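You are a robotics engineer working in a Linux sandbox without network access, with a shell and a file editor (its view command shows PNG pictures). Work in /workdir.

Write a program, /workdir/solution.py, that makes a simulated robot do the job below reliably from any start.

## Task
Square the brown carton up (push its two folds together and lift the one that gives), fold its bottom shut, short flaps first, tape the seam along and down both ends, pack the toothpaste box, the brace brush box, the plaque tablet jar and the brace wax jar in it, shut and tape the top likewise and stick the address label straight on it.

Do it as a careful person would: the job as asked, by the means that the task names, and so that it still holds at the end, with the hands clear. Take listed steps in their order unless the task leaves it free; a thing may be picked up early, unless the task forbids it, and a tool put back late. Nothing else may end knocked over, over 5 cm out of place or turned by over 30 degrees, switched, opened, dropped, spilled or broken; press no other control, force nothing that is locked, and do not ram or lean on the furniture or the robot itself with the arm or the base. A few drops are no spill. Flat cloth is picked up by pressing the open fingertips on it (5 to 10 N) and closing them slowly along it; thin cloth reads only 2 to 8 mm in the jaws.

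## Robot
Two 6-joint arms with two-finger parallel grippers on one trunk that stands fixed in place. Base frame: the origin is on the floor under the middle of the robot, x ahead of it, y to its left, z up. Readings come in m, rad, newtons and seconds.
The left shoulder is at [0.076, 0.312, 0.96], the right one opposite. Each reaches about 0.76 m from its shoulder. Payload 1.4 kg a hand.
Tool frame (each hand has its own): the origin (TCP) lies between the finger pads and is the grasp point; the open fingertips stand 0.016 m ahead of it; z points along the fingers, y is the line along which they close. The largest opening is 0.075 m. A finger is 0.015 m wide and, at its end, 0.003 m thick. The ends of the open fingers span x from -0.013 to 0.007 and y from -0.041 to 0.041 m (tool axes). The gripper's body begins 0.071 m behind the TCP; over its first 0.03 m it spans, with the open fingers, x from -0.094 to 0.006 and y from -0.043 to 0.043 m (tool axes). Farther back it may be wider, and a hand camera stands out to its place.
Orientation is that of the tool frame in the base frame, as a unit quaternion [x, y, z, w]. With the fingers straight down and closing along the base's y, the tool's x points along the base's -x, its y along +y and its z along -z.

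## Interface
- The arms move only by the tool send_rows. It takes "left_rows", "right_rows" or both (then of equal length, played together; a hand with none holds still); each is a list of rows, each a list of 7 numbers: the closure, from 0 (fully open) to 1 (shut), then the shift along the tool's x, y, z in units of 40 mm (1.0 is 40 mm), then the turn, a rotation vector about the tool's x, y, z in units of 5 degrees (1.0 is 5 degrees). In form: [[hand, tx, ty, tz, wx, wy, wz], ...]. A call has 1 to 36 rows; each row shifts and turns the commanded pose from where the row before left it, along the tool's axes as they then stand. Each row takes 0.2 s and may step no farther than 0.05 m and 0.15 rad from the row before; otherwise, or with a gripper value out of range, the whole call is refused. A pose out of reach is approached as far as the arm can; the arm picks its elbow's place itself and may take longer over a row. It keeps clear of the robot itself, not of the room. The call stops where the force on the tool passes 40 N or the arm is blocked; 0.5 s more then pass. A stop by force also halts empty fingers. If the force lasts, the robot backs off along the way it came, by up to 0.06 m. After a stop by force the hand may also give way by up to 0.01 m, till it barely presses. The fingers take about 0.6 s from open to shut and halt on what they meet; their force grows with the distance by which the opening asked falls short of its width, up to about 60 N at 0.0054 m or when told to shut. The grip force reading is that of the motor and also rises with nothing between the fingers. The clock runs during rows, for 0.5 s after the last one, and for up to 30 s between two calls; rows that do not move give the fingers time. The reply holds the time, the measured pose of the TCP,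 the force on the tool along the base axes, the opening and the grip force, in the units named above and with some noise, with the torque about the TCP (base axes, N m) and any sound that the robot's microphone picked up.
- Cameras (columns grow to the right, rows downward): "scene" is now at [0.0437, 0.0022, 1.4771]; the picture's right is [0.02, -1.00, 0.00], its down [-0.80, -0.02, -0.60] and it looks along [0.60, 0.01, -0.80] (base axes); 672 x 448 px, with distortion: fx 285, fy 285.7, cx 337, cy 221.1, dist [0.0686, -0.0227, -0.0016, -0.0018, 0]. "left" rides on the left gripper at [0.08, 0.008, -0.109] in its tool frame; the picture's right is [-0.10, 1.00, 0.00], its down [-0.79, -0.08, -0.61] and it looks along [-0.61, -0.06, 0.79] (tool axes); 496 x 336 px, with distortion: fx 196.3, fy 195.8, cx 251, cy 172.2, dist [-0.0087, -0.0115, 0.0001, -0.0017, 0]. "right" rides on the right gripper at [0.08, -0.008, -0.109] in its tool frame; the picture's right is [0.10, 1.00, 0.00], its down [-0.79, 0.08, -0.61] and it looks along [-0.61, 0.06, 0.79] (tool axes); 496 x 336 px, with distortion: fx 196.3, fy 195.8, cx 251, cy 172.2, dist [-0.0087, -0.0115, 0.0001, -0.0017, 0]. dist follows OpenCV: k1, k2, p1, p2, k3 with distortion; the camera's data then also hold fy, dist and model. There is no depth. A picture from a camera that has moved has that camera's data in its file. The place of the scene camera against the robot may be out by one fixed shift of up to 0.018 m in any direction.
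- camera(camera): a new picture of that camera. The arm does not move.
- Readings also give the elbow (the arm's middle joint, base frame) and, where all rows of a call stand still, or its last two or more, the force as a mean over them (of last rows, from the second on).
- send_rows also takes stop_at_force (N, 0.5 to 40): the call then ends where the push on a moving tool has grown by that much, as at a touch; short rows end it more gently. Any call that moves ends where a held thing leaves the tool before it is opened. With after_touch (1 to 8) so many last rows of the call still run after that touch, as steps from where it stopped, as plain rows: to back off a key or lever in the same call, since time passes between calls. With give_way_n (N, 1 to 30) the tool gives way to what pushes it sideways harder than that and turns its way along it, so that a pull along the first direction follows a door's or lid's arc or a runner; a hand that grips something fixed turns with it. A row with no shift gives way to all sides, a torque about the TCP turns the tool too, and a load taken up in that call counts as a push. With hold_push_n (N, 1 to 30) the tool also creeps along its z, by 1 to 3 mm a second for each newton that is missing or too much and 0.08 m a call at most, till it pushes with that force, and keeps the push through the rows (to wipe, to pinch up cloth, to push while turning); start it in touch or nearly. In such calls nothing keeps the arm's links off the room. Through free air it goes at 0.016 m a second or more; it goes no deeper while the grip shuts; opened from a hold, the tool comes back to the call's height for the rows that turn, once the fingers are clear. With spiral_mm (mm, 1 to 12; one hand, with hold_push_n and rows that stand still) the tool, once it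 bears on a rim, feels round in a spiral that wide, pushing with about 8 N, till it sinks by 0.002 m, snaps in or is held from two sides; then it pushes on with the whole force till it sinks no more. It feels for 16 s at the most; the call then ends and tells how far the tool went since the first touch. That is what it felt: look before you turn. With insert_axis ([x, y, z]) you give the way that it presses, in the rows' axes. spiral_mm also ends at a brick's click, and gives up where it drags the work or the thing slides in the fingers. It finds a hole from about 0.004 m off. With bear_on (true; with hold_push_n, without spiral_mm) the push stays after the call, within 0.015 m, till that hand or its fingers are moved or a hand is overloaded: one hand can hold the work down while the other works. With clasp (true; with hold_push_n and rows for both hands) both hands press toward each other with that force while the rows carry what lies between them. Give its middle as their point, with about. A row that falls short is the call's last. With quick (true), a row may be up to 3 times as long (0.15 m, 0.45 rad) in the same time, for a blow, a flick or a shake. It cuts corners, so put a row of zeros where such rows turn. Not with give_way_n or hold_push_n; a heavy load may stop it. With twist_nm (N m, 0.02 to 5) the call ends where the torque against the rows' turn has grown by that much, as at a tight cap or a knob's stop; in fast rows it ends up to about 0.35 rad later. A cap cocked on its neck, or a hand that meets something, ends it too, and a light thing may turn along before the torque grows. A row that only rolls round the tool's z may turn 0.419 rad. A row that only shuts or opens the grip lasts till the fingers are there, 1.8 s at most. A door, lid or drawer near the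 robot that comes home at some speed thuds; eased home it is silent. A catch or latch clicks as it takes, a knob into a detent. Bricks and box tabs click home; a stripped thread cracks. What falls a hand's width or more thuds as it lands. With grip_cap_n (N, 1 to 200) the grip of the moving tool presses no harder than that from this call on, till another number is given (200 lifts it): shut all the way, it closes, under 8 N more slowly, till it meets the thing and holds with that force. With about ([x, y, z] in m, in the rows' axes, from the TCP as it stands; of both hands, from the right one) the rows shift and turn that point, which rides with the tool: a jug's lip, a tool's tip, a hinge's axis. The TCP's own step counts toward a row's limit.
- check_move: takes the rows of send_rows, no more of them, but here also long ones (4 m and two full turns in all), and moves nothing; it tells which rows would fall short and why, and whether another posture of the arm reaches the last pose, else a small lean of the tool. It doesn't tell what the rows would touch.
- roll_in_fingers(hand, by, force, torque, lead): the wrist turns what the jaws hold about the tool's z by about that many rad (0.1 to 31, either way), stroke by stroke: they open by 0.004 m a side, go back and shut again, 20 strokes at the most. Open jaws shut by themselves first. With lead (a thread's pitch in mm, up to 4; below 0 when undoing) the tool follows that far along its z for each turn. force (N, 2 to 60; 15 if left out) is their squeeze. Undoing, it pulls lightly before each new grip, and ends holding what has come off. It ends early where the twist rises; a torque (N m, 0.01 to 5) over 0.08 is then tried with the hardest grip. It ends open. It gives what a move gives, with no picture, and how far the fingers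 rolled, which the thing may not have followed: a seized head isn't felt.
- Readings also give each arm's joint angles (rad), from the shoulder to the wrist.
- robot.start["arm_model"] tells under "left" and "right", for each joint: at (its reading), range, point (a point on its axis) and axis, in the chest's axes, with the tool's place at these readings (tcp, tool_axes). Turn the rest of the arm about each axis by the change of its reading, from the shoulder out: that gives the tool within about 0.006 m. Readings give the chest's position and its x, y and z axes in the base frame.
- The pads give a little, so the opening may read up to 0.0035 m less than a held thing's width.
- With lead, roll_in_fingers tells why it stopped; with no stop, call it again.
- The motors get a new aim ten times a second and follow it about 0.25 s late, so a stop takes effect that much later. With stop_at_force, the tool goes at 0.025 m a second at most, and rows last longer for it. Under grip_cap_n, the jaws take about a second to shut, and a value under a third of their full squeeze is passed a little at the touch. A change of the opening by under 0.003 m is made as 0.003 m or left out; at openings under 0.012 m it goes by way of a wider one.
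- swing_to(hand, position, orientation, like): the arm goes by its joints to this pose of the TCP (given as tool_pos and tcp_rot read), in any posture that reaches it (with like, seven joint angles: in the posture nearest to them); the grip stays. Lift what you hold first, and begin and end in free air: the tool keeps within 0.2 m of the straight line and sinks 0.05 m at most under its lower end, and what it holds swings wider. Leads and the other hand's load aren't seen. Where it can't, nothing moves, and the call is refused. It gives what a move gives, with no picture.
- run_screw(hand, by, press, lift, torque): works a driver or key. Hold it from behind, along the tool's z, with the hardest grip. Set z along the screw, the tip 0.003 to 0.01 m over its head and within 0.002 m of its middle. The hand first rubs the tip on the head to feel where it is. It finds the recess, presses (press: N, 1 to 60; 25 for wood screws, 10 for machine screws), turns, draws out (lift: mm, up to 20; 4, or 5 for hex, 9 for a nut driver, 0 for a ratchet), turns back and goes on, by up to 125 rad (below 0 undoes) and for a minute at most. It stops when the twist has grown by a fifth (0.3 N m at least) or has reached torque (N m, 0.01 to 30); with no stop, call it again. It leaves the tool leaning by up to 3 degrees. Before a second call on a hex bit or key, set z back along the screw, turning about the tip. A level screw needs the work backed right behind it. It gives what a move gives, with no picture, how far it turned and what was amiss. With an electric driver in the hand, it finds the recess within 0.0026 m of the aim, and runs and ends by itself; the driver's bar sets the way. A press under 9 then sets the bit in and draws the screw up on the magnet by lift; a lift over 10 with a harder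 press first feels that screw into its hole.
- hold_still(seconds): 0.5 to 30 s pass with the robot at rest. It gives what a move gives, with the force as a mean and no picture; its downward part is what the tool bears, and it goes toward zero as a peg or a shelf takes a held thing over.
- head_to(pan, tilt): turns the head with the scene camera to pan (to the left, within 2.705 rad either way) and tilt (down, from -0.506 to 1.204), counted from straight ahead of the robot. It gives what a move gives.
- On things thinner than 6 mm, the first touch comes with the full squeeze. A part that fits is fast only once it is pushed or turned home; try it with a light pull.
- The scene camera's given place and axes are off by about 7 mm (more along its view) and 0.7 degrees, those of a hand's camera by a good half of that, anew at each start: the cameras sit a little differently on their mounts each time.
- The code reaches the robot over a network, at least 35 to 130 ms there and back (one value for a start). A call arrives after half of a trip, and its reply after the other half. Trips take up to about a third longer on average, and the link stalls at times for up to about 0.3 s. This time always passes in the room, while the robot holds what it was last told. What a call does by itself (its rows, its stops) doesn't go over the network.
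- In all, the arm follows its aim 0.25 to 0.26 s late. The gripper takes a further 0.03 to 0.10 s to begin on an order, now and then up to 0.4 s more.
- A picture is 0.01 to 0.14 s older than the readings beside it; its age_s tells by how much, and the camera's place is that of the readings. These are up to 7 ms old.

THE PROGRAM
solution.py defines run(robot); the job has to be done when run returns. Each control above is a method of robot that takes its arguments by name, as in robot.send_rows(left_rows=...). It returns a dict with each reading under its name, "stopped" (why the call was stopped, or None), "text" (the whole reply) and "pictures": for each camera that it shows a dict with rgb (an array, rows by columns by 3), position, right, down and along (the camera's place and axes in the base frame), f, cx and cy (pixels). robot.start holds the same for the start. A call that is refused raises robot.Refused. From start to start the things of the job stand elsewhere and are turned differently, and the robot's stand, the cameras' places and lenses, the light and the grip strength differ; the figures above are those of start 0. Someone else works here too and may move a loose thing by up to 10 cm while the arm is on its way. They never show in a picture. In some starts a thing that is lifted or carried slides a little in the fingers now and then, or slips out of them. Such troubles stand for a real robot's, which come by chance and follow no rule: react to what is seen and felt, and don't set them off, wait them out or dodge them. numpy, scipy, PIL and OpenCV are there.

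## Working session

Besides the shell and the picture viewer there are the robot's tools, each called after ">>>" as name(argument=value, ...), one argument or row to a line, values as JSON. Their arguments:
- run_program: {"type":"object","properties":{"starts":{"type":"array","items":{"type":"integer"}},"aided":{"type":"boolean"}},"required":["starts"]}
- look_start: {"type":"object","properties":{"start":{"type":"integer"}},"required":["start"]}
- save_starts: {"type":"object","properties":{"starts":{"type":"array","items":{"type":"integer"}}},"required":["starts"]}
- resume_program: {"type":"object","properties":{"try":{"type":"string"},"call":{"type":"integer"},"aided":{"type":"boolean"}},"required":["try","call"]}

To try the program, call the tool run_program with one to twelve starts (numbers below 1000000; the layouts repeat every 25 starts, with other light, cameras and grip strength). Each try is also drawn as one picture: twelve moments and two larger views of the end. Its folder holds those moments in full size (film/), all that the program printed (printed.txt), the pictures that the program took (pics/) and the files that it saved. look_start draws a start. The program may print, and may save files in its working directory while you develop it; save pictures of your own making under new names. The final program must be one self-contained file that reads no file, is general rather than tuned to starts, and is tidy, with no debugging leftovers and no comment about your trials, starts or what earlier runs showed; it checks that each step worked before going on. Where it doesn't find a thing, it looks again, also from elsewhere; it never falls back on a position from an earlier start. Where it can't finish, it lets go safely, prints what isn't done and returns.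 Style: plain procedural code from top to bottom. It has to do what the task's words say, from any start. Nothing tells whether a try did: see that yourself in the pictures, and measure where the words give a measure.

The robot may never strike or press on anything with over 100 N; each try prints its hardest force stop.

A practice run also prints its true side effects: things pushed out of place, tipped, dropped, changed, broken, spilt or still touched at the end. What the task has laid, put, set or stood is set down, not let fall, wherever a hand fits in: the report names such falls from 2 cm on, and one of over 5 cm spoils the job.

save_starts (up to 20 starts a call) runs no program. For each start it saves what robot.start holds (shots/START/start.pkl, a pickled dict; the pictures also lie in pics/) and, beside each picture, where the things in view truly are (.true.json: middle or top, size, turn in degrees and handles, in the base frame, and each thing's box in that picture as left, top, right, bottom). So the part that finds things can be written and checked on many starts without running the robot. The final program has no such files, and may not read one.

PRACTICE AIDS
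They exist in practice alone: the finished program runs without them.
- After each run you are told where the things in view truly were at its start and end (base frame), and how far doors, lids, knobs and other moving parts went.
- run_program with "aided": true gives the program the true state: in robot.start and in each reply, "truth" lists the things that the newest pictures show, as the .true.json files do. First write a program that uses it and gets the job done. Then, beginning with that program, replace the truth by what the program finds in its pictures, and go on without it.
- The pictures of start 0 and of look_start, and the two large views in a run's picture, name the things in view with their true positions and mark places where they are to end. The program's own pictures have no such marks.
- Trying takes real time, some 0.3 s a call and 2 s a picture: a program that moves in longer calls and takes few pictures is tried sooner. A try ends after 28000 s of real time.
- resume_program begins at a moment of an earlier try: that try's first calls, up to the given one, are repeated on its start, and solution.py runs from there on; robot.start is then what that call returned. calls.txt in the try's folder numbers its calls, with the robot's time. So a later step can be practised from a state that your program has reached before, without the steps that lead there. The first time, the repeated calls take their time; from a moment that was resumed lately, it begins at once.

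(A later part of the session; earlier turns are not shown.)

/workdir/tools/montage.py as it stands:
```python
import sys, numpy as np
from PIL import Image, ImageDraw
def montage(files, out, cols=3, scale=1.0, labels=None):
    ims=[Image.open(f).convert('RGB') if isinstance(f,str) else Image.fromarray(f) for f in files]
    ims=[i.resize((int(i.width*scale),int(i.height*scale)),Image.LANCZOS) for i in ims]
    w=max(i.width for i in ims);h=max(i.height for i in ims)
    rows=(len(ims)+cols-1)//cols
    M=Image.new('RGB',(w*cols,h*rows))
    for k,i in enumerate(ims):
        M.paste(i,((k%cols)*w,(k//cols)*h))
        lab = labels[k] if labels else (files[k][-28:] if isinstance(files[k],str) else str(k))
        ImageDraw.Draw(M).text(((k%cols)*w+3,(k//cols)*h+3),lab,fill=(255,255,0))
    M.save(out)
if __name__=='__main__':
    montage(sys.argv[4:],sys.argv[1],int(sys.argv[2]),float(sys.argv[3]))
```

```bash
cd /workdir && sed -n 540,1080p dev/job.py
```

```text
    def way(side, angle, **how):
        tilt = np.interp(angle, [55, 90, 115, 135, 150, 168], [50, 40, 35, 28, 21, 15])
        return on_flap(side, flaps[side], toward(flaps[side], tilt), angle, 0.048, **how)

    break_short_creases(); mark("broken")
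    swing(**{s: way(s, 28, clear=0.02, lift=0.05) for s in SIDES})
    go(**{s: way(s, 28, clear=0.015) for s in SIDES}, step=0.02)
    go(**{s: [way(s, 35)] + [way(s, angle, push=3) for angle in (55, 70, 85, 100, 120)] for s in SIDES}, step=0.006); tr("120", [round(felt_angle(s, flaps[s], 120)) for s in SIDES])
    go(**{s: [way(s, 135, push=4), way(s, 150, push=5), way(s, 168, push=6)] for s in SIDES}, step=0.004); tr("168", [round(felt_angle(s, flaps[s], 160)) for s in SIDES])
    go(**{s: [way(s, angle) for angle in (155, 140, 120, 100, 80)] + [way(s, 70, clear=0.015, lift=0.07)] for s in SIDES}, step=0.01)
    box = recheck(variant(upper=V(0, 87, 0, 87), skew=93), flaps=(4, 8, 4, 8))
    require(min(box.upper[[LEFT, RIGHT]]) > 80, "the short flaps do not stay down")


def turn_carton():
    """Carry the standing carton by its near flap to where it is taped."""
    box, c, yaw = S.box, S.bench.c, S.bench.yaw

    def way(share, lift=0.0, gap=None):
        moved = changed(box, np.r_[share * (c - box.c)[:2], share * (yaw - box.yaw), np.zeros(5)])
        middle, out, along = crease(moved, NEAR)
        return at("left", middle + out * BOARD / 2 - 0.01 * along + (0.042 + lift) * Z, rz(moved.yaw) @ pinching(45, 90), gap=gap)

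    swing(left=way(0, 0.07, 0.05), wait=1)
    require(glance("left") and size(S.box.c - box.c) < 0.012, "the carton has moved")
    go(left=way(0), step=0.015)
    grip("left", 0.015)
    grip("left", 0, cap=25, thing="carton")
    go(left=[way(share, 0.003) for share in (0.25, 0.5, 0.75, 1)], step=0.012, turn=4)
    go(left=way(1, -0.001), step=0.005)
    grip("left", 0.045, wait=3)
    go(left=way(1, 0.07), step=0.02)
    box = recheck(variant(c=c, yaw=yaw))
    require(size(box.c - c) < 0.025 and abs(box.yaw - yaw) < 8, "the carton did not come along")


def along_seam(tilt):
    """The left hand leaning in over the carton's left end, with its jaws across the seam."""
    return lean(S.box.yaw - 90, tilt)


def on_far_flap(angle, reach, **how):
    return on_flap("left", FAR, along_seam(30), angle, reach, gap=0.04, **how)


def fold_near_flap():
    """The right hand folds the near flap while the left one backs the carton at the far flap."""
    R, far = toward(NEAR, 50, -90), on_far_flap

    def near(angle, reach, **how):
        return on_flap("right", NEAR, R, angle, reach, **how)

    if S.box.upper[NEAR] > 38:
        return
    swing(left=far(0, 0.057, clear=0.018, lift=0.05), right=near(0, 0.057, clear=0.03, lift=0.04))
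    go(left=far(0, 0.026, clear=0.018), right=near(0, 0.057, clear=0.018), step=0.02)
    break_crease("right", NEAR, R, 0, 8, lambda force: far(0, 0.026, inward=force))
    go(right=[near(80, 0.055, push=5), near(90, 0.052, push=8)], left=[far(0, 0.026), far(0, 0.035, clear=0.01)], step=0.005); tr("near down")
    go(right=[near(70, 0.052, clear=0.005), near(50, 0.052, clear=0.012), near(50, 0.052, clear=0.02, lift=0.05)],
       left=[far(0, 0.057, clear=0.015), far(0, 0.057, clear=0.02, lift=0.05)], step=0.01)
    box = recheck(variant(upper=V(0, 88, 52, 88)), flaps=(4, 3, 8, 3))
    require(box.upper[NEAR] > 38, "the near flap does not stay folded")


def fold_far_flap():
    """The right hand's open jaws hold the near flap, the short flaps and the carton down; the left hand folds the far flap."""
    R, far = toward(NEAR, 35, -90), on_far_flap

    def hold(lift=0.0, away=0.0, down=0.0, inward=0.0):
        c, out, _ = crease(S.box, NEAR)
        point = c + (0.003 + away - 0.025 * cos(35)) * out + (0.004 + lift - 0.025 * sin(35)) * Z
        return at("right", point, R, -inward * out - down * Z, gap=0.05)

    if S.box.upper[FAR] > 38:
        return
    swing(left=far(0, 0.057, clear=0.018, lift=0.05), right=hold(0.09, 0.02))
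    go(left=far(0, 0.057, clear=0.015), right=hold(0.05, 0.015), step=0.02)
    go(right=[hold(0.02, 0.014, 3), hold(0.003, 0.01, 10), hold(down=14)], step=0.005); tr("cradle", mm(relative(S.box, tips("right"))))
    require(tips("right")[2] < crease(S.box, NEAR)[0][2], "the near flap does not go down")
    break_crease("left", FAR, along_seam(30), 0.04, 8, lambda force: hold(down=14, inward=0.8 * force))
    go(left=[far(75, 0.05, push=5), far(90, 0.045, push=9)], right=hold(down=12), step=0.005); tr("far down", round(felt_angle("left", FAR, 90)))
    go(left=[far(70, 0.04, clear=0.005), far(50, 0.05, clear=0.01), far(50, 0.05, clear=0.02, lift=0.05)],
       right=[hold(0.01, 0.005, 5), hold(0.04, 0.015), hold(0.09, 0.03)], step=0.01)
    box = recheck(variant(upper=V(50, 88, 52, 88)), flaps=(10, 3, 6, 3))
    require(min(box.upper[[FAR, NEAR]]) > 35, "the long flaps do not stay folded")


# ---------------------------------------------------------------- taping

END = LENGTH / 2 + BOARD + 0.012


def on_top(v, u, height=0.0):
    """A point over the shut long flaps."""
    return within(S.box, v, u, crease(S.box, FAR)[0][2] - TABLE + BOARD + height)


def rolling(u, height, pitch, along=0.0, down=0.0, v=0.0):
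    """The upright gun with its roller's axle at this place by the seam and its handle pitched forward."""
    G = rz(S.box.yaw)
    axes = G @ rot(X, -pitch) @ np.array([[0, 0, -1], [0, -1, 0], [-1, 0, 0]])
    return holding(on_top(v, u, height), axes, G @ V(0, along, -down))


def aside():
    """The upright gun beside the carton, where it can be turned over."""
    return rolling(-0.16, TABLE + 0.19 - on_top(0, 0)[2], 0, v=-0.11)


def straddle(height, down=0.0):
    """The left hand's open jaws on both long flaps."""
    return at("left", on_top(0, 0.065, height), along_seam(35), -down * Z, 0.07)


def steady(height, down=0.0, v=0.05):
    """The shut left hand on the far flap, out of the gun's way."""
    return at("left", on_top(v, 0.02, height), lean(-82, 60, -30), -down * Z, 0)


def tape_first_end():
    """Shut the long flaps with the left hand and roll the tape up the right end."""
    swing(right=aside())
    go(right=[rolling(-0.16, -0.01, 0, v=-0.04), rolling(-END - 0.02, -0.055, -8)], step=0.03)
    swing(left=straddle(0.1), wait=1)
    require(glance("left"), "the carton has moved")
    go(left=straddle(0.04), step=0.015)
    go(left=[straddle(0.025, 2), straddle(0.012, 8), straddle(0, 16)], step=0.005); tr("straddle", mm(relative(S.box, tips("left") - on_top(0, 0) + S.box.c)))
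    S.heard = []
    go(right=[rolling(-END + 0.003, -0.055, -8), rolling(-END, -0.055, -8, 6)], step=0.004); tr("press", *where())
    go(right=[rolling(-END, -0.02, -8, 6, -0.5), rolling(-END, -0.012, -8, 5)], step=0.004); tr("up", *where())
    go(right=[rolling(-END - 0.003, -0.011, -8), rolling(-END - 0.003, 0.006, -5), rolling(-END + 0.006, 0.02, -3)], step=0.005)


def tape_seam():
    """Roll along the seam; halfway the tape holds the flaps and the left hand moves aside."""
    for u in (-0.089, -0.076):
        go(right=[rolling(u, 0.02, 0), rolling(u, 0.008, 0), rolling(u, 0.01, 0, 0, 6)], step=0.004); tr("land", *where())
        if held_gun()[0][2] > on_top(0, 0)[2] - 0.003:
            break
        go(right=[rolling(-END - 0.003, 0.006, -5), rolling(-END + 0.006, 0.025, -3)], step=0.005)
    go(right=rolling(-0.015, 0.01, 0, 0.5, 6), step=0.006); tr("mid", *where())
    go(left=[straddle(0.004, 8), straddle(0.008), straddle(0.05)], step=0.008)
    go(left=[at("left", on_top(0.08, 0.1, 0.06), along_seam(45), gap=0), steady(0.05, v=0.12)])
    go(right=[rolling(0.03, 0.01, 15, 0, 6), rolling(0.08, 0.01, 45, 0, 6)], step=0.006, turn=3); tr("late", *where())
    go(left=[steady(0.03), steady(0.01)], step=0.015)
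    go(left=[steady(0), steady(0, 14)], step=0.005); tr("hold", mm(relative(S.box, tips("left") - on_top(0, 0) + S.box.c)))
    go(right=rolling(0.098, 0.01, 52, 0.3, 6), step=0.004); tr("end", *where())


def tape_second_end():
    """Roll down the left end, then pitch the gun back till its blade cuts the tape."""
    top = (held_gun()[0] - on_top(0, 0))[2] - 0.012
    go(right=[rolling(0.1, top + 0.014, 52), rolling(END + 0.006, top + 0.008, 52), rolling(END + 0.006, top - 0.009, 52)], step=0.004); tr("edge", *where())
    go(right=[rolling(END, top - 0.009, 52, -1), rolling(END, top - 0.011, 52, -4), rolling(END, top - 0.014, 52, -6, 0.5),
              rolling(END, -0.059, 52, -6, 0.5)], step=0.004); tr("down", *where())
    for pitch in (42, 32, 22):
        go(right=rolling(END + 0.0004 * (45 - pitch), -0.057, pitch, -3), step=0.004, turn=2); tr("cut", pitch, *where())
        if S.heard[-1:] == ["snap"]:
            break
    go(right=[rolling(END + 0.012, -0.057, pitch), rolling(END + 0.025, -0.057, 40)], step=0.01); tr("off", *where())
    go(left=[steady(0.003, 6), steady(0.008), steady(0.06, v=0.09)], step=0.008)
    rest("left")
    go(right=[rolling(END + 0.03, 0.06, 30), rolling(0, 0.08, 10), aside()], step=0.03)


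def tape():
    """One strip up the right end, along the seam and down the left end, while the left hand holds the carton."""
    if min(room("right", *holding(*lying(S.gun, lift), grasp=GRASPS["reversed"])) for lift in (0, 0.1)) < 2 or abs(S.gun.yaw) < 30:
        take_gun("plain")
        lay_gun(parking_place()); say("park", mm(S.gun.c), round(S.gun.yaw))
    take_gun("reversed")
    tape_first_end()
    tape_seam()
    tape_second_end()
    lay_gun(S.gun)
    S.taped = True
    find_carton(variant(upper=np.full(4, 90.0)), reach=0.04, flaps=1)
    seam = np.array([on_top(v, u) for v in (-0.008, 0.008) for u in np.linspace(-0.09, 0.09, 19)]); say("  seam", coloured(S.view, "orange", seam).mean())
    require(coloured(S.view, "orange", seam).mean() > 0.9 and S.heard.count("rip") > 12, "the tape does not hold")


# ---------------------------------------------------------------- turning the carton over

def bring_round(c, yaw):
    """Turn and slide the shut carton by two corners of its top."""
    for _ in range(4):
        box = S.box
        if size(box.c - c) < 0.015 and abs(box.yaw - yaw) < 5:
            return
        height = on_top(0, 0)[2] - TABLE
        drag(box, c, yaw, {"left": (0.045, 0.075, height), "right": (-0.045, -0.075, height)}, {"left": lean(-45, 30), "right": lean(40, 30)}, 3)
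        find_carton(box, reach=0.06, turn=30, flaps=1)
    raise Trouble("the carton does not slide round")


def tumble():
    """Clasp the upturned carton by its ends, off its middle, so that it swings onto its far side when lifted."""
    if S.box.lying:
        return
    bring_round(S.bench.c, 0)
    box = S.box
    G, offset, start = rz(box.yaw), 0.042, 0.116

    def clasp(*stages):
        return {side: [at(side, within(box, v, -s * (LENGTH / 2 + BOARD + clear), height),
                          G @ rot(Y, roll) @ lean(72 * s, 83, 90 * s), s * force * G[:, 1], 0)
                       for v, height, clear, force, roll in stages] for side, s in MIRROR.items()}

    swing(**clasp((-offset, 0.2, 0.05, 0, 0)))
    go(**clasp((-offset, start + 0.03, 0.03, 0, 0), (-offset, start, 0.02, 0, 0)), step=0.02)
    go(**clasp((-offset, start, -0.003, 0, 0), (-offset, start, 0, 7, 0)), step=0.004); tr("clasp", *[mm(relative(box, tips(s))) for s in SIDES])
    for stage in ((0.015 - offset, start + 0.025, 0, 7, 0), (0.025 - offset, 0.175, 0, 7, 10), (0.015 - offset, 0.185, 0, 7, 25), (-offset, 0.18, 0, 7, 30), (-offset, 0.14, 0, 7, 20), (-offset, 0.0715 + offset, 0, 7, 10)):
        go(**clasp(stage), step=0.006, turn=3); tr("tumble", *[mm(relative(box, tips(s))) for s in SIDES])
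    go(**clasp((-offset, 0.0715 + offset, 0, 0, 10), (-offset, 0.0715 + offset, 0.025, 0, 10)), step=0.006)
    go(**clasp((-offset, 0.2, 0.06, 0, 0)))
    box = find_carton(carton(within(box, 0.01 - offset, 0, 0), box.yaw, 180 - box.skew, lower=90, lying=True), box, reach=0.08, skew=1)
    require(box.lying, "the carton did not swing over")


# ---------------------------------------------------------------- packing

def article(name, colour, sides, off_middle, dip, place, hand):
    """A thing to pack: how far off its middle it is gripped and how its free end dips, where the fingertips let go and how they point."""
    return SimpleNamespace(name=name, colour=colour, sides=V(*sides), off_middle=off_middle, dip=dip, place=place, hand=hand)


# The boxes lie across the carton and the jars stand near its middle, where the short flaps swing clear of them.
ITEMS = (article("toothpaste box", "blue", (0.125, 0.036, 0.03), 0.038, 8, (-0.035, -0.016, 0.040), (0, 0)),
         article("brace brush box", "green", (0.09, 0.045, 0.022), 0.032, 22, (-0.037, -0.062, 0.046), (0, 16)),
         article("plaque tablet jar", "purple", (0.038, 0.038, 0.04), 0, 0, (0.013, 0.033, 0.042), (-90, 0)),
         article("brace wax jar", "orange", (0.042, 0.042, 0.032), 0, 0, (-0.038, 0.036, 0.038), (0, 0)))
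SQUARE = np.array([(-0.5, -0.5), (0.5, -0.5), (0.5, 0.5), (-0.5, 0.5)])
DISC = np.array([(cos(a) / 2, sin(a) / 2) for a in range(0, 360, 20)])


def postures(item):
    """How an item may rest: its sides, its outline, the outline of its top's coloured part, and its yaw."""
    length, width, height = item.sides
    if item.off_middle:
        return ([(item.sides, SQUARE, SQUARE * (1, 0.58) + (0, 0.21), yaw) for yaw in range(0, 360, 3)]
                + [(V(length, height, width), SQUARE, SQUARE, yaw) for yaw in range(0, 180, 3)])
    return [(item.sides, DISC, DISC, None)] + [(V(height, width, width), SQUARE, SQUARE, yaw) for yaw in range(0, 180, 10)]


def match_item(view, item, middle, sides, foot, top, yaw):
    """Colour on the item's top counts for a place, colour around its silhouette against it, print on its white strip for it."""
    half, height, G = int(sides[0] / 2 / CELL) + 14, 0.004 + sides[2], rz(yaw or 0)
    mask, origin = colour_map(view, item.colour, height, middle, half * CELL + 0.025)
    rim, face = (points * sides[:2] @ G[:2, :2].T for points in (foot, top))
    silhouette = np.r_[rim, rim + (view.p[:2] - middle - rim) * sides[2] / (view.p[2] - TABLE)]
    template = np.full((2 * half + 1,) * 2, -1, np.float32)
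    for points, value in ((silhouette, 0), (rim, -1), (face, 1)):
        cv2.fillConvexPoly(template, cv2.convexHull(np.rint(16 * (points / CELL + half)).astype(np.int32)), value, shift=4)
    _, score, _, cell = cv2.minMaxLoc(cv2.matchTemplate(morphed(mask, cv2.MORPH_CLOSE, 0.006).astype(np.float32), template, cv2.TM_CCORR))
    c = on_table(origin + (V(*cell) + half) * CELL)
    score = score / (template > 0).sum() - 0.1 * (sides is not item.sides)
    if top is not foot:
        strip = c + height * Z + np.linspace(V(-0.45, -0.29, 0), V(0.45, -0.29, 0), 60) * sides @ G.T
        score += min(sample(view, strip).mean(1).std(), 0.2) - 0.1
    return SimpleNamespace(c=c, yaw=yaw, sides=sides, score=score)


def see_item(view, item, near, reach):
    """The item, if it is to be seen outside the carton near this place."""
    mask, origin = colour_map(view, item.colour, item.sides[2], near, reach + item.sides[0])
    mask = morphed(morphed(mask, cv2.MORPH_CLOSE, 0.006), cv2.MORPH_OPEN, 0.007)
    stats, middles = cv2.connectedComponentsWithStats(morphed(mask, cv2.MORPH_CLOSE, 0.022))[2:]
    found = []
    for area, middle in zip(stats[1:, 4] * CELL ** 2 / item.sides[:2].prod(), middles[1:] * CELL + origin):
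        point = on_table(middle, 0.03)
        free = outside(point, S.box) > 0.012 and not hidden(view.p, point[None], carton_quads(S.box))[0]
        if free and 0.25 < area < 3.5 and size(middle - near[:2]) < reach:
            found += [match_item(view, item, middle, *posture) for posture in postures(item)]
    return max((match for match in found if match.score > 0.45), key=lambda match: match.score, default=None)


def eased(side, point, R, axis=None):
    """R, tilted away from the robot about an axis as little as lets the wrist reach the point."""
    if axis is None:
        axis = rz(heading(point - V(0.06, -0.3 * MIRROR[side], 0))) @ Y
    return max((rot(axis, -tilt) @ R for tilt in range(0, 46, 3)), key=lambda Q: min(room(side, point - TIP * Q[:, 2], Q), 6))


BITE, OVER = 0.0105, 0.215


def approach(item, lying):
    """The azimuth of the hand that takes an item with most room to the carton and in the wrist."""
    def merit(azimuth):
        ends = lying.c + np.array([V(-0.12, 0, 0), V(0.1, 0, 0), V(0, 0.05, 0), V(0, -0.05, 0)]) @ rz(azimuth).T
        wrist = room("left", lying.c + 0.04 * Z, lean(azimuth, 0))
        return min(outside(ends, S.box).min(), 0.02) + 0.002 * min(wrist, 10) - 0.00005 * abs(wrap(azimuth + 90 * bool(item.off_middle)))

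    return max(range(-90, 91, 30) if lying.yaw is None else (lying.yaw, lying.yaw + 180), key=merit)


def locate(item):
    """Look for the item outside the carton: in the scene picture or else from over the tray, then from right above it."""
    rest()
    near = see_item(look("scene"), item, S.tray.c - 0.1 * Y, 0.45)
    if not near:
        swing(left=facing(S.tray.c - 0.08 * X, lean(-20, 15), 0.36), wait=1)
        near = see_item(look("left"), item, S.tray.c - 0.08 * X, 0.3)
    for _ in range(4):
        if near:
            swing(left=facing(near.c + near.sides[2] * Z, eased("left", near.c + 0.1 * Z, lean(approach(item, near), 0)), 0.21), wait=1)
            before, near = near, see_item(look("left"), item, near.c, 0.15)
            if near and size(near.c - before.c) < 0.03:
                return near


def pick(item, lying):
    """Take the item by its upper edge, a box near one end, and lift it above the flaps."""; say("  item", mm(lying.c), lying.yaw, round(lying.score, 2), mm(lying.sides))
    azimuth, (_, width, height) = approach(item, lying), lying.sides
    lying.bite = BITE if item.off_middle or lying.yaw is None else width / 2 + 0.004
    point = lying.c - (item.off_middle + 0.0015) * rz(azimuth)[:, 0] + (0.004 + height - lying.bite) * Z

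    def over(lift):
        return at("left", point + lift * Z, eased("left", point + lift * Z, lean(azimuth, item.dip)))

    go(left=(*over(0.05)[:2], min(width + 0.028, JAWS)), step=0.03)
    go(left=[over(0.025), over(0)], step=0.01); tr("at", mm(tips("left") - point))
    grip("left", 0, cap=15, wait=8, thing="item")
    S.way_back = [over(TABLE + OVER - point[2]), over(0.03), over(0)]
    require(abs(opening("left") - width + 0.002) < 0.006, f"the {item.name} was missed"); tr("held", mm(opening("left")))
    go(left=over(0.02), step=0.008)
    go(left=[over(lift) for lift in np.linspace(0.06, TABLE + OVER - point[2], 4)], step=0.02)


def overhang(view, item, lying):
    """How much farther than intended the held box reaches out from the fingertips toward the camera."""
    reach, bottom = np.arange(0.05, 0, -0.001), lying.sides[2] - lying.bite
    points = np.stack(np.broadcast_arrays(reach[:, None], np.linspace(-0.01, 0.01, 7), bottom), -1)
    seen = coloured(view, item.colour, tips("left") + points @ (pose("left")[1] @ rot(Y, item.dip)).T)
    return reach[(seen.mean(1) > 0.3).argmax()] - (item.sides[0] / 2 - item.off_middle - 0.0015)


def put_in(item, lying):
    """Carry the held item over the flaps, lower it as deep as the hand goes and let it go."""
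    def way(height, shift=0.0):
        point, (azimuth, roll) = within(S.box, item.place[0] + shift, item.place[1], height), item.hand
        return at("left", point, eased("left", point, lean(S.box.yaw + azimuth, 0) @ rot(X, roll * min(1, (OVER - height) / 0.06))))

    halfway = between(aim("left"), way(OVER), 0.5, TIP * Z)
    go(left=[(halfway[0] + 0.005 * Z, halfway[1]), way(OVER)], step=0.025, turn=5, wait=1)
    view = look("left")
    require(glance("left", view), "the carton has moved")
    shift = np.clip(overhang(view, item, lying), -0.015, 0.008) if item.off_middle else 0; say("  shift", mm(shift))
    heights = np.linspace(OVER, item.place[2], 7)
    go(left=[way(height, shift) for height in heights], step=0.01, turn=4); tr("low", mm(relative(S.box, tips("left"))), mm(opening("left")))
    require(opening("left") > lying.sides[1] - 0.008, f"the {item.name} has slipped out")
    grip("left", opening("left") + 0.012)
    go(left=[way(height, shift) for height in heights[::-1]], step=0.02)


def packed(item):
    """Look down into the carton for the item's colour."""
    point = within(S.box, 0, -0.02, OVER + 0.015)
    swing(left=at("left", point, eased("left", point, lean(S.box.yaw - 90, 0)), gap=JAWS), wait=2)
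    floor = np.array([within(S.box, v, u, 0.035) for v in np.arange(-0.066, 0.067, 0.003) for u in np.arange(-0.096, 0.097, 0.003)])
    area = coloured(look("left"), item.colour, floor).sum() * 0.003 ** 2; say("  area", round(area / item.sides[:2].prod(), 2))
    return area > 0.2 * item.sides[:2].prod()


def pack(item):
    lying = locate(item)
    if lying:
        pick(item, lying)
        put_in(item, lying)
    require(packed(item), f"the {item.name} is not in the carton")


# ---------------------------------------------------------------- the label

LABEL, PINCH = (0.102, 0.066), 0.036


def see_label(view, height, near, reach, yaw=0):
    return patch(view, "white", height, LABEL, near, reach, join=0.008, yaw=yaw)


def pinch_at(point, yaw, pitch, gap=None, offset=np.zeros(3), twist=0):
    """Jaws across the label's end, which points along yaw and down by pitch, and sits in them with an offset and twist."""
    A = rz(yaw) @ rot(Y, pitch) @ rz(-twist)
    return at("right", point - A @ offset, A @ lean(-35, 90, 90), gap=gap)


def take_label():
    """Pinch the end of the label that stands out of the feeder and lift it off."""
    near = S.feeder.c - 0.03 * X
    for _ in range(4):
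        swing(right=facing(near + 0.075 * Z, lean(-20, 10), 0.2), wait=1)
        label = see_label(look("right"), 0.075, near, 0.14)
        if not label:
            rest()
            near = (see_label(look("scene"), 0.075, S.feeder.c, 0.2) or SimpleNamespace(c=near)).c
        elif size(label.c - near) > 0.03:
            near = label.c
        else:
            break
    require(label, "the label is not to be seen on its feeder"); say("  label", mm(label.c), round(label.yaw, 1))

    def end(x, y, z, pitch, gap=None):
        return pinch_at(label.c + rz(label.yaw) @ V(x - PINCH, y, 0.075 + z), label.yaw, pitch, gap)

    swing(right=end(-0.025, 0.01, 0.06, 48, 0.04))
    go(right=[end(-0.015, 0.005, 0.006, 48), end(0, 0, -0.003, 48)], step=0.01)
    go(right=end(-0.001, 0, 0.004, 48, 0.015), step=0.004)
    grip("right", 0, cap=20, thing="label"); tr("pinched", opening("right"))
    go(right=[end(-0.015, 0, 0.03, 55), end(-0.02, 0, 0.12, 55)], step=0.006)


def seen_from(view, point, A):
    """The view in a frame in which the plane through a point with the axes A is the table top, and the point its origin."""
    return SimpleNamespace(**{**vars(view), "p": (view.p - point) @ A + TABLE * Z, "R": A.T @ view.R})


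def stick_label():
    """Land the label's free end on the near flap and lower the rest. The left hand pins it while the right one pulls off."""
    def arc(angle, pitch, lift=-0.003, length=LABEL[0] / 2 + PINCH, ahead=0.0):
        point = on_top(-0.03, ahead + LABEL[0] / 2 - length * cos(angle), length * sin(angle) + lift)
        return pinch_at(point, S.box.yaw + 90, pitch, offset=offset, twist=twist)

    def dab(u, height=0.0, down=0.0):
        return at("left", on_top(-0.03, u, height), along_seam(40), -down * Z, 0.03)

    if not S.held["right"]:
        take_label()
    offset, twist = np.zeros(3), 0
    swing(left=facing(on_top(0, 0.05), along_seam(20), 0.28), wait=1)
    require(glance("left"), "the carton has moved")
    go(left=facing(on_top(-0.03, 0.09, 0.07), along_seam(20), 0.25))
    swing(right=arc(65, 62, 0.025, ahead=0.06), wait=3)
    A = rz(S.box.yaw + 90) @ rot(Y, 66)
    label = see_label(seen_from(look("left"), tips("right") + PINCH * A[:, 0], A), 0, np.zeros(3), 0.03)
    require(label, "the label is not in the fingers"); say("  in hand", mm(label.c), round(label.yaw, 1))
    offset, twist = (label.c[1] - PINCH * sin(label.yaw)) * Y, label.yaw
    go(right=arc(65, 62, 0.02), step=0.012)
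    go(right=[arc(65, 62, 0.012), arc(62, 60), arc(50, 55), arc(35, 50), arc(20, 45), arc(10, 42)], step=0.005); tr("laid", *lab())
    swing(left=dab(0.03, 0.05))
    go(left=[dab(0.012, 0.015), dab(0.008, -0.001), dab(0.008, 0, 11)], step=0.005); tr("pinned", *lab())
    grip("right", 0.015)
    go(right=arc(6, 42, 0, 0.128), step=0.005); tr("pulled", *lab())
    go(right=arc(25, 50, 0, 0.15), step=0.01)
    rest("right")
    go(left=[dab(0.008, 0, 4), dab(0.008, 0.012)], step=0.006)
    for u in (-0.04, -0.014, 0.038):
        go(left=[dab(u, 0.012), dab(u, -0.001), dab(u, 0, 5), dab(u, 0.012)], step=0.006)
    rest()


def check_label():
    swing(left=facing(on_top(-0.03, 0), along_seam(10), 0.22), wait=1)
    view = look("left")
    require(glance("left", view), "the carton has moved")
    label = see_label(view, on_top(0, 0)[2] - TABLE, on_top(-0.03, 0), 0.05, S.box.yaw + 90); say("  on top", label and (mm(relative(S.box, label.c)), round(label.yaw - S.box.yaw - 90, 1)))
    require(label and abs(label.yaw - S.box.yaw - 90) < 8, "the label does not lie straight on the carton")
    rest()


# ---------------------------------------------------------------- the job

def let_go():
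    """Draw the hands out of the work. The gun and an item go back to where they were taken; the label stays in the fingers."""
    for side in SIDES:
        (p, R), thing = pose(side), S.held[side]
        with suppress(Trouble):
            if thing == "gun" and opening(side) > 0.015:
                go(right=(p + 0.08 * Z, R), step=0.02)
                if held_gun()[1][2, 2] < 0.8:
                    go(right=aside(), step=0.03)
                lay_gun(S.gun)
            elif thing == "item" and opening(side) > 0.015:
                go(left=[(V(p[0], p[1], max(p[2], TABLE + OVER + TIP)), R)] * (p[2] > TABLE + 0.1 or outside(p, S.box) == 0) + S.way_back[:-1], step=0.025)
                go(left=S.way_back[-1], step=0.008)
        with suppress(Trouble):
            S.pivot[side] = TIP * Z
            if S.held[side] not in (None, "label"):
                grip(side, min(opening(side) + 0.025, JAWS))
            p, R = pose(side)
            if size(p - REST[side][0]) > 0.03:
                go(**{side: (p - 0.05 * R[:, 2], R)}, step=0.02)
        with suppress(Trouble):
            rest(side)


def attempt(step, *states):
    """Do a step. After a mishap, find the carton again, as it was or changed to one of these states, and start over."""
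    for tries_left in (3, 2, 1, 0):
        try:
            return step()
        except Trouble as trouble:
            pass; say("MISHAP", trouble, frames(trouble)); tr("then")
            if not tries_left:
                raise
        let_go()
        with suppress(Trouble):
            if find_carton(S.box, *[variant(**state) for state in states]).skew < 165:
                recheck(S.box, flaps=8, skew=4); mark("again")


def shut_and_tape():
    attempt(fold_short_flaps, *[{"upper": V(0, left, 0, right)} for left, right in ((0, 25), (28, 28), (60, 60), (88, 88))]); mark("short")
    attempt(turn_carton, {"yaw": 35}, {"yaw": S.bench.yaw}); mark("turn")
    attempt(fold_near_flap, *[{"upper": V(0, 88, near, 88)} for near in (25, 50)]); mark("near")
    attempt(fold_far_flap, *[{"upper": V(far, 88, 50, 88)} for far in (25, 50)]); mark("far")
    attempt(tape, {"upper": V(50, 90, 50, 90)}, {"upper": V(90, 90, 90, 90)}); mark("tape")


def run(robot):
    begin(robot)
    undone = ["squaring the carton up", "shutting and taping its bottom", "packing it", "shutting and taping its top", "labelling it"]
    try:
        rest()
        S.robot.head_to(pan=0.0, tilt=1.05)
        attempt(calibrate)
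        attempt(survey)
        plan(); mark("cal")
        attempt(square_up, *[{"skew": skew} for skew in (178, 150, 125, 100)]); mark("square")
        undone.pop(0)
        attempt(stand_up, {"lying": False, "c": S.stand, "yaw": 10}); mark("stand")
        shut_and_tape()
        undone.pop(0)
        attempt(tumble, {"lying": True, "lower": 90, "upper": np.zeros(4)}); S.round = 1; mark("tumble")
        attempt(stand_up, {"lying": False, "c": S.stand, "yaw": 10}); mark("stand")
        for item in ITEMS:
            attempt(lambda: pack(item)); mark(item.name)
        undone.pop(0)
        attempt(lambda: recheck(S.box)); mark("filled")
        shut_and_tape()
        attempt(put_gun_back); mark("gun")
        undone.pop(0)
        attempt(stick_label); tr("label", *lab())
        attempt(check_label)
        print("The carton is packed, taped and labelled.")
    except Trouble as trouble:
        let_go()
        print(f"Stopped because {trouble}. Not done: {', '.join(undone)}."); say("GAVE UP", trouble)
```

```bash
cd /workdir && cat dev/dbg.py; cat dev/e2.py; cat tools/mk2.py; cat tools/sum.py
```

```text
# ================================================================ development harness
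import pickle, base64, zlib, time, copy
np.set_printoptions(precision=3, suppress=True, linewidth=200)
SNAP = {}; TRUTH = {}; PICS = []; MASKS = []
def snapshot():
    d = {k: v for k, v in vars(S).items() if k not in ("robot", "view", "seen")}
    d["reply"] = {k: v for k, v in S.reply.items() if k.startswith(("left", "right", "text"))}
    return pickle.dumps(d)
class Counted:
    def __init__(s, r): s._r = r; s.Refused = r.Refused; s.start = r.start
    def __getattr__(s, k):
        f = getattr(s._r, k)
        def g(**kw):
            SNAP[S.n] = snapshot(); S.n += 1
            r = f(**kw)
            if r.get("truth"):
                S.seen = r["truth"]
                for t in r["truth"]: TRUTH[t["name"]] = t
            if k == "camera":
                P = dict(r["pictures"][kw["camera"]]); P["rgb"] = cv2.imencode(".png", P["rgb"])[1]
                PICS.append(dict(n=S.n, name=kw["camera"], P=P, truth=r.get("truth"), S=SNAP[S.n - 1]))
            if k == "send_rows":
                odd = [l for l in r["text"].split("\n") if l and not l.startswith(("left_", "right_", "chest", "head", "t:", "left joints", "right joints", "heard: rip", "heard: snap", "truth"))]
                if r["stopped"] or odd: say("!!", r["stopped"] or "", " / ".join(odd)[:300])
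            return r
        return g
def mm(v): return np.rint(1000 * np.asarray(v)).astype(int)
def force(side): return V(*S.reply[side + "_contact_force"])
LOG = []
def say(*a):
    if "robot" in vars(S): LOG.append(" ".join(map(str, (f"[{S.n}]",) + a)))
    else: print(f"[{S.n}]", *a)
def flaps():
    tr = {t["name"][13:]: t for t in getattr(S, "seen", []) if t["name"].startswith("brown carton")}
    out = " ".join(f"{''.join(w[0] for w in k.split()).upper()}={t['now']:.0f}" for k, t in sorted(tr.items()) if "now" in t and abs(t["now"]) >= 1.5 and k not in ("back wall", "right wall") and not ("bottom" in k and t["now"] > 89.4 and getattr(S, "round", 0) == 1))
    if "" in tr: out += f" |{mm(tr['']['centre'])} {tr['']['yaw']:.0f} {tr['']['tilt']}"
    return out
def tr(*a):
    if "truth" not in S.robot.start: return say(*a)
    S.robot.camera(camera="scene"); say(*a, np.rint(force("left")).astype(int), np.rint(force("right")).astype(int), flaps())
def mark(name):
    b = S.box; seen = {t["name"][13:]: t for t in getattr(S, "seen", []) if t["name"].startswith("brown carton")}
    q = carton_quads(b); walls = q[::3].mean(1)
    e = [min((walls - t["centre"] for t in [t]).__next__(), key=size) for k, t in seen.items() if k in ("", "back wall", "left wall", "right wall")]
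    say("MARK", name, mm(b.c[:2]), f"yaw {b.yaw:.1f} skew {b.skew:.1f}", np.rint(b.upper).astype(int), "err", mm(np.median(e, 0)) if e else "", flaps())
_sight = sight
def sight(view, shape, brown=True):
    r = _sight(view, shape, brown)
    if view.name != "scene": say(f"  sight {view.name} {r.score:.0f}/{r.share:.2f}/{r.count}", mm(r.z[:3]), np.round(r.z[3:6], 1), mm(r.z[6:8] - S.x[N:N + 2]))
    return r
def run(robot):
    if BLOB:
        for k, v in pickle.loads(zlib.decompress(base64.b64decode(BLOB))).items(): setattr(S, k, v)
        S.reply = getattr(S, "reply", robot.start)
        if isinstance(S.heard, str): S.heard = []
    else: begin(robot)
    S.n = getattr(S, "n", 0); S.robot = Counted(robot)
    try: main()
    except Exception as e:
        import traceback; say("FAILED", repr(e), [f"{f.name}:{f.lineno}" for f in traceback.extract_tb(e.__traceback__)][1:]); print(LOG[-1][:400])
    finally:
        open("log.txt", "w").write("\n".join(LOG) + "\n")
        SNAP[S.n] = snapshot(); pickle.dump(SNAP, open("snap.pkl", "wb")); pickle.dump(PICS, open("pics.pkl", "wb"))
def peek(side):
    """true minus calibrated reading of the tips, by the hand camera"""
    v = look(side); b = S.box; prior = np.diag(np.r_[[0.006] * 3, [2] * 3, [1e-4] * 2, 0.01, 2, [25] * 4] ** 2)
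    t = {k["name"][13:]: k for k in S.seen if k["name"].startswith("brown carton")}
    r = fit(v, shape_of(b), np.zeros(14), prior); d = r.z[:3] + np.cross(np.radians(r.z[3:6]), tips(side) - v.p)
    say("  peek", side, f"{r.share:.2f}/{r.count}", mm(rz(b.yaw).T @ d), np.round(r.z[3:6], 1), np.rint(r.z[9:]))
def show_tape():
    b = S.box; h = on_top(0, 0)[2] - TABLE
    swing(left=facing(within(b, 0, 0.1, h - 0.01), lean(b.yaw - 90 - 25, 40, -30), 0.2), wait=1); look("left"); rest()
    swing(right=facing(within(b, 0, -0.1, h - 0.01), lean(b.yaw + 90 - 60, 40, -30), 0.2), wait=1); look("right"); rest()
def where():
    h = "".join(w[0] for w in S.heard)
    return mm(relative(S.box, held_gun()[0] - on_top(0, 0) + S.box.c)), h
def lab():
    t = TRUTH.get("address label")
    return (mm(relative(S.box, V(*t["centre"]))), round(wrap(t["yaw"] - S.box.yaw, 180)), t["tilt"], t["foot_top_z"]) if t else ()
def frames(e):
    import traceback
    return " ".join(f"{f.name}:{f.lineno}" for f in traceback.extract_tb(e.__traceback__) if f.name not in ("attempt", "require", "play", "travel", "go", "<lambda>"))
def main():
    final_run(S.robot)
import sys,glob,base64,zlib,os,pickle,re
# mk2.py exp.py [run call [start]]
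os.chdir('/workdir')
src=open('dev/core.py').read()+(open('dev/job.py').read() if os.path.exists('dev/job.py') else '')
src=src.replace('\ndef run(robot):','\ndef final_run(robot):')
blob=None
if len(sys.argv)>2:
    d=sorted(glob.glob(f'runs/{int(sys.argv[2]):03d}_'+(f'start{sys.argv[4]}' if len(sys.argv)>4 else '*')))[0]
    blob=base64.b64encode(zlib.compress(pickle.load(open(d+'/snap.pkl','rb'))[int(sys.argv[3])])); print('resume',d,sys.argv[3])
src+='BLOB = %r\n'%blob+open('dev/dbg.py').read()+open(sys.argv[1]).read()
compile(src,'s','exec'); open('solution.py','w').write(src)
# sum.py run [start] [-v] : compact summary of logs
import sys,glob,re
v='-v' in sys.argv; a=[x for x in sys.argv[1:] if x[0]!='-']
for d in sorted(glob.glob(f'/workdir/runs/{int(a[0]):03d}_start'+(a[1] if len(a)>1 else '*')),key=lambda p:int(p.split('start')[-1])):
    print('==',d.split('/')[-1]); marks=[]
    try: L=open(d+'/log.txt').read().split('\n')
    except Exception as e: print('no log'); continue
    for l in L:
        if v:
            if 'sight' not in l and 'bend' not in l and '  scene' not in l: print(l[:170])
        elif ' MARK ' in l: m=re.match(r'\[(\d+)\] MARK (\w+)',l); marks.append(m[2]+m[1])
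        elif re.search(r'MISHAP|FAILED|GAVE|!!|on top|\] off |\] label ',l) and 'heard: snap' not in l: print(' ',re.sub(r'stopped in (row.*?); the commanded.*?one( stopped.*)?',r'\1',l)[:190])
    if marks: print(' ',' '.join(marks))
```

```bash
cd /workdir && python3 tools/sum.py 90; grep -n "sight\|MISHAP\|scene" runs/090_start2/log.txt | tail -30; sed -n '/MARK gun/,$p' runs/090_start9/log.txt | cut -c1-160
```

```text
== 090_start2
  [281] off [ -3 142 -61] rrrrrrrrrrrrrrs [ 2  0 14] [ 0 -2 -4] BBF=90 FBF=90 LBF=91 LW=87 RBF=91 |[434 -66 861] -33 90
  [348] !! row 5 (left hand): the held thing left the tool
  [597] off [ -2 145 -61] rsrrrrrrrrrrrrrrrsrrs [ 0  0 14] [-1 -3 -3] BTF=90 FTF=90 LTF=91 LW=87 RTF=91 |[519  54 792] -36 90
  [633] MISHAP the label is not in the fingers stick_label:1514
  [644] MISHAP the carton has moved stick_label:1509
  [651] MISHAP the carton has moved stick_label:1509
  [660] MISHAP the carton has moved stick_label:1509
  [663] GAVE UP the carton has moved
  cal19 square94 stand113 broken150 short164 turn180 near203 far226 tape291 tumble344 stand364 toothpaste382 brace401 plaque420 brace439 filled446 broken479 short493 turn509 near530 far555 tape607 gun620
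== 090_start9
  [250] off [  1 140 -56] rs [ 0  0 15] [ 1  0 -3] BBF=90 FBF=53 LBF=92 LW=93 RBF=92 |[411 -75 861] -37 90
  [260] MISHAP the tape does not hold tape:1257
  [310] off [ -1 141 -58] rrrrrrrrrrrrrrrs [ 0  1 15] [ 1  0 -3] BBF=90 FBF=90 LBF=92 LW=87 RBF=92 |[407 -81 861] -36 90
  [364] !! row 5 (left hand): the held thing left the tool
  [406] MISHAP the brace brush box was missed pack:1446 pick:1403
  [635] off [ -1 140 -59] rsrrrrrrrrrrrrrrrsrs [ 0  1 14] [ 0 -2 -5] BTF=90 FTF=90 LTF=90 LW=87 RTF=90 |[501  58 792] -36 90
  [688] label [-36  17 105] -1 0 [0.844, 0.845] [-2 -1  0] [1 0 0]  |[501  58 792] -36 90
  [690] MISHAP the carton has moved check_label:1533
  [702]   on top (array([-31,  17,   0]), np.float64(-0.5))
  cal19 square61 stand80 broken117 short131 turn147 near170 far197 again268 tape320 tumble360 stand380 toothpaste398 again417 brace435 plaque454 brace473 filled480 broken515 short529 turn545 near568 far595 tape645 gun658 again700
174:[490]   sight left 41/0.52/86 [0 0 0] [-0.1  0.1  0.1] [0 0]
175:[492]   sight right 55/0.63/111 [-1  0  0] [ 0.  -0.   0.1] [ 0 -1]
177:[495]   sight left 38/0.67/79 [0 2 0] [ 0.2 -0.1 -0.1] [0 0]
178:[504]   scene ['22/58', '18/55', '15/51', '14/50', '-10/27'] 0.66
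179:[506]   sight left 48/0.70/105 [-1  0  0] [-0.   0.  -0.1] [1 0]
180:[508]   sight right 52/0.70/110 [-1 -1 -1] [ 0.  -0.1  0. ] [0 0]
187:[525]   scene ['32/63', '24/55', '26/57', '-13/15', '-15/15'] 0.78
188:[527]   sight left 37/0.63/78 [0 0 0] [ 0.1 -0.   0.2] [0 0]
189:[529]   sight right 46/0.83/112 [0 0 0] [ 0.1 -0.1  0. ] [0 0]
198:[550]   scene ['26/56', '23/53', '21/51', '13/42', '21/51'] 0.70
199:[552]   sight left 33/0.70/82 [-1  0 -1] [ 0.  -0.   0.1] [1 0]
200:[554]   sight right 39/0.70/85 [ 1  1 -1] [-0.1  0.1 -0.1] [0 0]
202:[565]   sight left 34/0.64/76 [ 0 -1 -2] [-0.1  0.1  0.1] [0 0]
216:[607]   scene ['0/35', '-4/30', '-2/32', '-3/22', '-5/20'] 0.60
222:[630]   sight left 22/0.48/55 [ 0 -1 -2] [-0.   0.1  0. ] [0 0]
223:[633] MISHAP the label is not in the fingers stick_label:1514
225:[639]   scene ['3/37', '1/23', '2/24', '2/23', '3/28'] 0.60
226:[640]   scene ['6/39', '1/29', '6/38', '8/31', '8/40'] 0.40
227:[642]   sight left 5/0.09/11 [1 1 0] [ 0.1 -0.1  0.2] [-2 -1]
228:[644]   sight left 9/0.16/20 [2 1 0] [ 0.1 -0.2  0.2] [-3 -1]
229:[644] MISHAP the carton has moved stick_label:1509
231:[648]   scene ['4/26', '-6/30', '-6/30', '-4/32', '-4/21'] 0.33
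232:[649]   scene ['0/23', '-2/32', '-16/21', '-2/32', '-1/21'] 0.30
233:[651]   sight left 11/0.19/24 [0 0 0] [-0.  -0.1 -0. ] [-5 -6]
234:[651] MISHAP the carton has moved stick_label:1509
236:[655]   scene ['2/24', '-6/31', '-17/17', '1/23', '3/25'] 0.32
237:[656]   scene ['2/25', '-2/32', '-16/17', '-2/32', '-2/21'] 0.32
238:[658]   sight left 3/0.05/5 [ 0 -1  0] [-0.2  0.  -0.1] [0 1]
239:[660]   sight left 10/0.15/21 [1 1 0] [ 0.1 -0.2  0.2] [-2 -1]
240:[660] MISHAP the carton has moved stick_label:1509
[658] MARK gun [464   0] yaw 53.7 skew 87.7 [90 90 90 90] err [3 2 0]  |[501  58 792] -36 90
[660]   label [ 431 -475  740] 0.0
[665] pinched 0.0 [ 0  0 -1] [-2  3  3] BTF=90 RTF=90 |[501  58 792] -36 90
[668]   sight left 22/0.47/54 [ 0 -1 -1] [-0.   0.1 -0.1] [1 1]
[671]   in hand [ 15  -4 740] 1.9
[674] laid [-36  21 116] -1 0 [0.844, 0.868] [ 1  0 -1] [-2 -1  2] BTF=90 FTF=90 LTF=90 LW=87 |[502  58 792] -36 90
[677] pinned [-36  21 116] -1 0 [0.844, 0.868] [ 0  0 12] [-1  1  1] BTF=90 FTF=90 LTF=90 LW=87 |[502  58 792] -36 90
[680] pulled [-37  17 106] -1 0 [0.844, 0.847] [ 0  0 12] [-4  0  0] BTF=90 FTF=90 LTF=90 LW=87 |[502  58 792] -36 90
[688] label [-36  17 105] -1 0 [0.844, 0.845] [-2 -1  0] [1 0 0]  |[501  58 792] -36 90
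[690]   sight left 14/0.34/30 [-1 -1 -3] [-0.1  0.2 -0. ] [0 1]
[690] MISHAP the carton has moved check_label:1533
[691] then [ 3 -2  1] [0 0 0] BTF=90 FTF=90 LTF=90 LW=87 |[501  58 792] -36 90
[694]   scene ['-7/30', '-25/10', '-23/10', '-10/26', '-21/10'] 0.50
[695]   scene ['-6/32', '-6/31', '-8/31', '-28/12', '-13/26'] 0.54
[697]   sight left 27/0.57/63 [-1  0  0] [-0.1 -0.1 -0. ] [1 0]
[699]   sight right 31/0.65/73 [0 1 0] [-0.1  0.1  0. ] [ 0 -1]
[700] MARK again [465   0] yaw 53.6 skew 87.7 [86 90 85 90] err [4 2 0]  |[501  58 792] -36 90
[702]   sight left 15/0.41/35 [ 0 -1 -3] [-0.1  0.2 -0.1] [0 0]
[702]   on top (array([-31,  17,   0]), np.float64(-0.5))
```

```bash
cd /workdir && cat dev/o.py; cat tools/hp.py; cat tools/last.py; cat tools/ed.py; ls runs/090_start9 runs/090_start9/film | head -40
```

```text
"""offline: core + job + helpers"""
import sys,os,glob,pickle,time
sys.path[:0]=['/workdir/dev','/workdir/tools']
BLOB=None
exec(open('/workdir/dev/core.py').read()+(open('/workdir/dev/job.py').read() if os.path.exists('/workdir/dev/job.py') else '')+open('/workdir/dev/dbg.py').read())
from montage import montage
loud=sight; sight=_sight
S.x=np.zeros(N); S.P=np.diag(DOUBT**2); S.n=0
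def rundir(n,st=None): return sorted(glob.glob(f'/workdir/runs/{int(n):03d}_'+('*' if st is None else f'start{st}')))[0]
def pics(n,st=None):
    D=pickle.load(open(rundir(n,st)+'/pics.pkl','rb'))
    for d in D: d['P']['rgb']=cv2.imdecode(d['P']['rgb'],1); d['T']={t['name']:t for t in d['truth'] or []}
    return D
def state(d):
    for k,v in pickle.loads(d['S']).items(): setattr(S,k,v)
def draw(view,shape,z,im=None,col=(0,255,255),zoom=2):
    im=cv2.resize(view.rgb,None,fx=zoom,fy=zoom,interpolation=cv2.INTER_CUBIC) if im is None else im
    place,_=outline(view,shape,z,8/zoom)
    for u in place(z): cv2.circle(im,tuple(np.rint(((u+0.5)*zoom-0.5)*16).astype(int)),14,col,-1,cv2.LINE_AA,4)
    return im
def refit(d,zoom=1,crop=None):
    state(d); v=develop(d['name'],d['P']); r=sight(v,shape_of(S.guess)); im=cv2.resize(v.rgb,None,fx=zoom,fy=zoom,interpolation=cv2.INTER_CUBIC)
    place,normal=outline(v,shape_of(S.guess),r.z,6 if d['name']!='scene' else 3.5); uv=place(r.z); e,dark=edge_strength(v,uv,normal,6,True)
    m=2.5*1.5*gaussian_filter1d(e,1.5,1,mode='constant')[:,12]
    for u,a,k in zip(uv,m,dark[:,12]): cv2.circle(im,tuple(np.rint(((u+0.5)*zoom-0.5)*16).astype(int)),16,(0,0,255) if k else (0,255,0) if a>0.12 else (255,255,0) if a>0.05 else (255,0,0),-1,cv2.LINE_AA,4)
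    print(d['n'],d['name'],f'{r.score:.0f}/{r.share:.2f}/{r.count}',mm(r.z[:3]),np.round(r.z[3:6],1),np.round(r.z[6:]*[1e3,1e3,1,1,1,1,1,1],1))
    return im if crop is None else im[crop[1]*zoom:crop[3]*zoom,crop[0]*zoom:crop[2]*zoom]
# hp.py run count [rot] [start] : last hand pictures
import sys
exec(open('/workdir/dev/o.py').read())
D=pics(sys.argv[1], sys.argv[4] if len(sys.argv)>4 else None); k=int(sys.argv[2]); r=int(sys.argv[3]) if len(sys.argv)>3 else 0
L=[d for d in D if d['name']!='scene'][-k:]
montage([np.ascontiguousarray(np.rot90(d['P']['rgb'],r)) for d in L],'/workdir/tmp/m.png',min(k,3),1.3 if k<3 else 1,[f"{d['n']} {d['name']}" for d in L])
import sys,glob,os
sys.path.insert(0,'/workdir/tools')
from montage import montage
import argparse
ap=argparse.ArgumentParser();ap.add_argument('-r',default=None);ap.add_argument('-c',type=int,default=3);ap.add_argument('-s',type=float,default=1.0)
ap.add_argument('-k',default='');ap.add_argument('-a',type=int,default=0);ap.add_argument('-b',type=int,default=999);ap.add_argument('--crop',default=None);ap.add_argument('--film',action='store_true');ap.add_argument('-o',default='/workdir/tmp/m.png')
ap.add_argument('-i',default=None)
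a=ap.parse_args()
runs=sorted(glob.glob('/workdir/runs/*'),key=lambda p:int(os.path.basename(p).split('_')[0]))
run=runs[-1] if a.r is None else [r for r in runs if int(os.path.basename(r).split('_')[0])==int(a.r)][0]
fs=sorted(glob.glob(run+('/film/*' if a.film else '/pics/*')+a.k+'*.png'),key=lambda p:int(os.path.basename(p).split('_')[0]))
if not a.film: fs=[f for f in fs if not os.path.basename(f).startswith('000')]
fs=fs[a.a:a.b]
if a.i: fs=[fs[int(i)] for i in a.i.split(',')]
from PIL import Image;import numpy as np
ims=[]
for f in fs:
    im=Image.open(f).convert('RGB')
    if a.crop and ('scene' in f or a.film or a.k): im=im.crop(tuple(map(int,a.crop.split(','))))
    ims.append(np.array(im))
montage(ims,a.o,a.c,a.s,[os.path.basename(f)[:-4] for f in fs]);print(run,len(fs))
class Ed:
    def __init__(s,p): s.p='/workdir/dev/'+p+'.py'; s.s=open(s.p).read()
    def __call__(s,a,b,n=1):
        assert s.s.count(a)==n,(a,s.s.count(a)); s.s=s.s.replace(a,b); s.save()
    def span(s,a,b,new):
        i=s.s.index(a); j=s.s.index(b,i); s.s=s.s[:i]+new+s.s[j:]; s.save()
    def save(s): open(s.p,'w').write(s.s)
runs/090_start9:
calls.txt
film
film.png
log.txt
pics
pics.pkl
printed.txt
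snap.pkl
solution.py

runs/090_start9/film:
00_0s.png
01_705s.png
02_837s.png
03_932s.png
04_1032s.png
05_1079s.png
06_1134s.png
07_1183s.png
08_1232s.png
09_1297s.png
10_1333s.png
11_1357s.png
```

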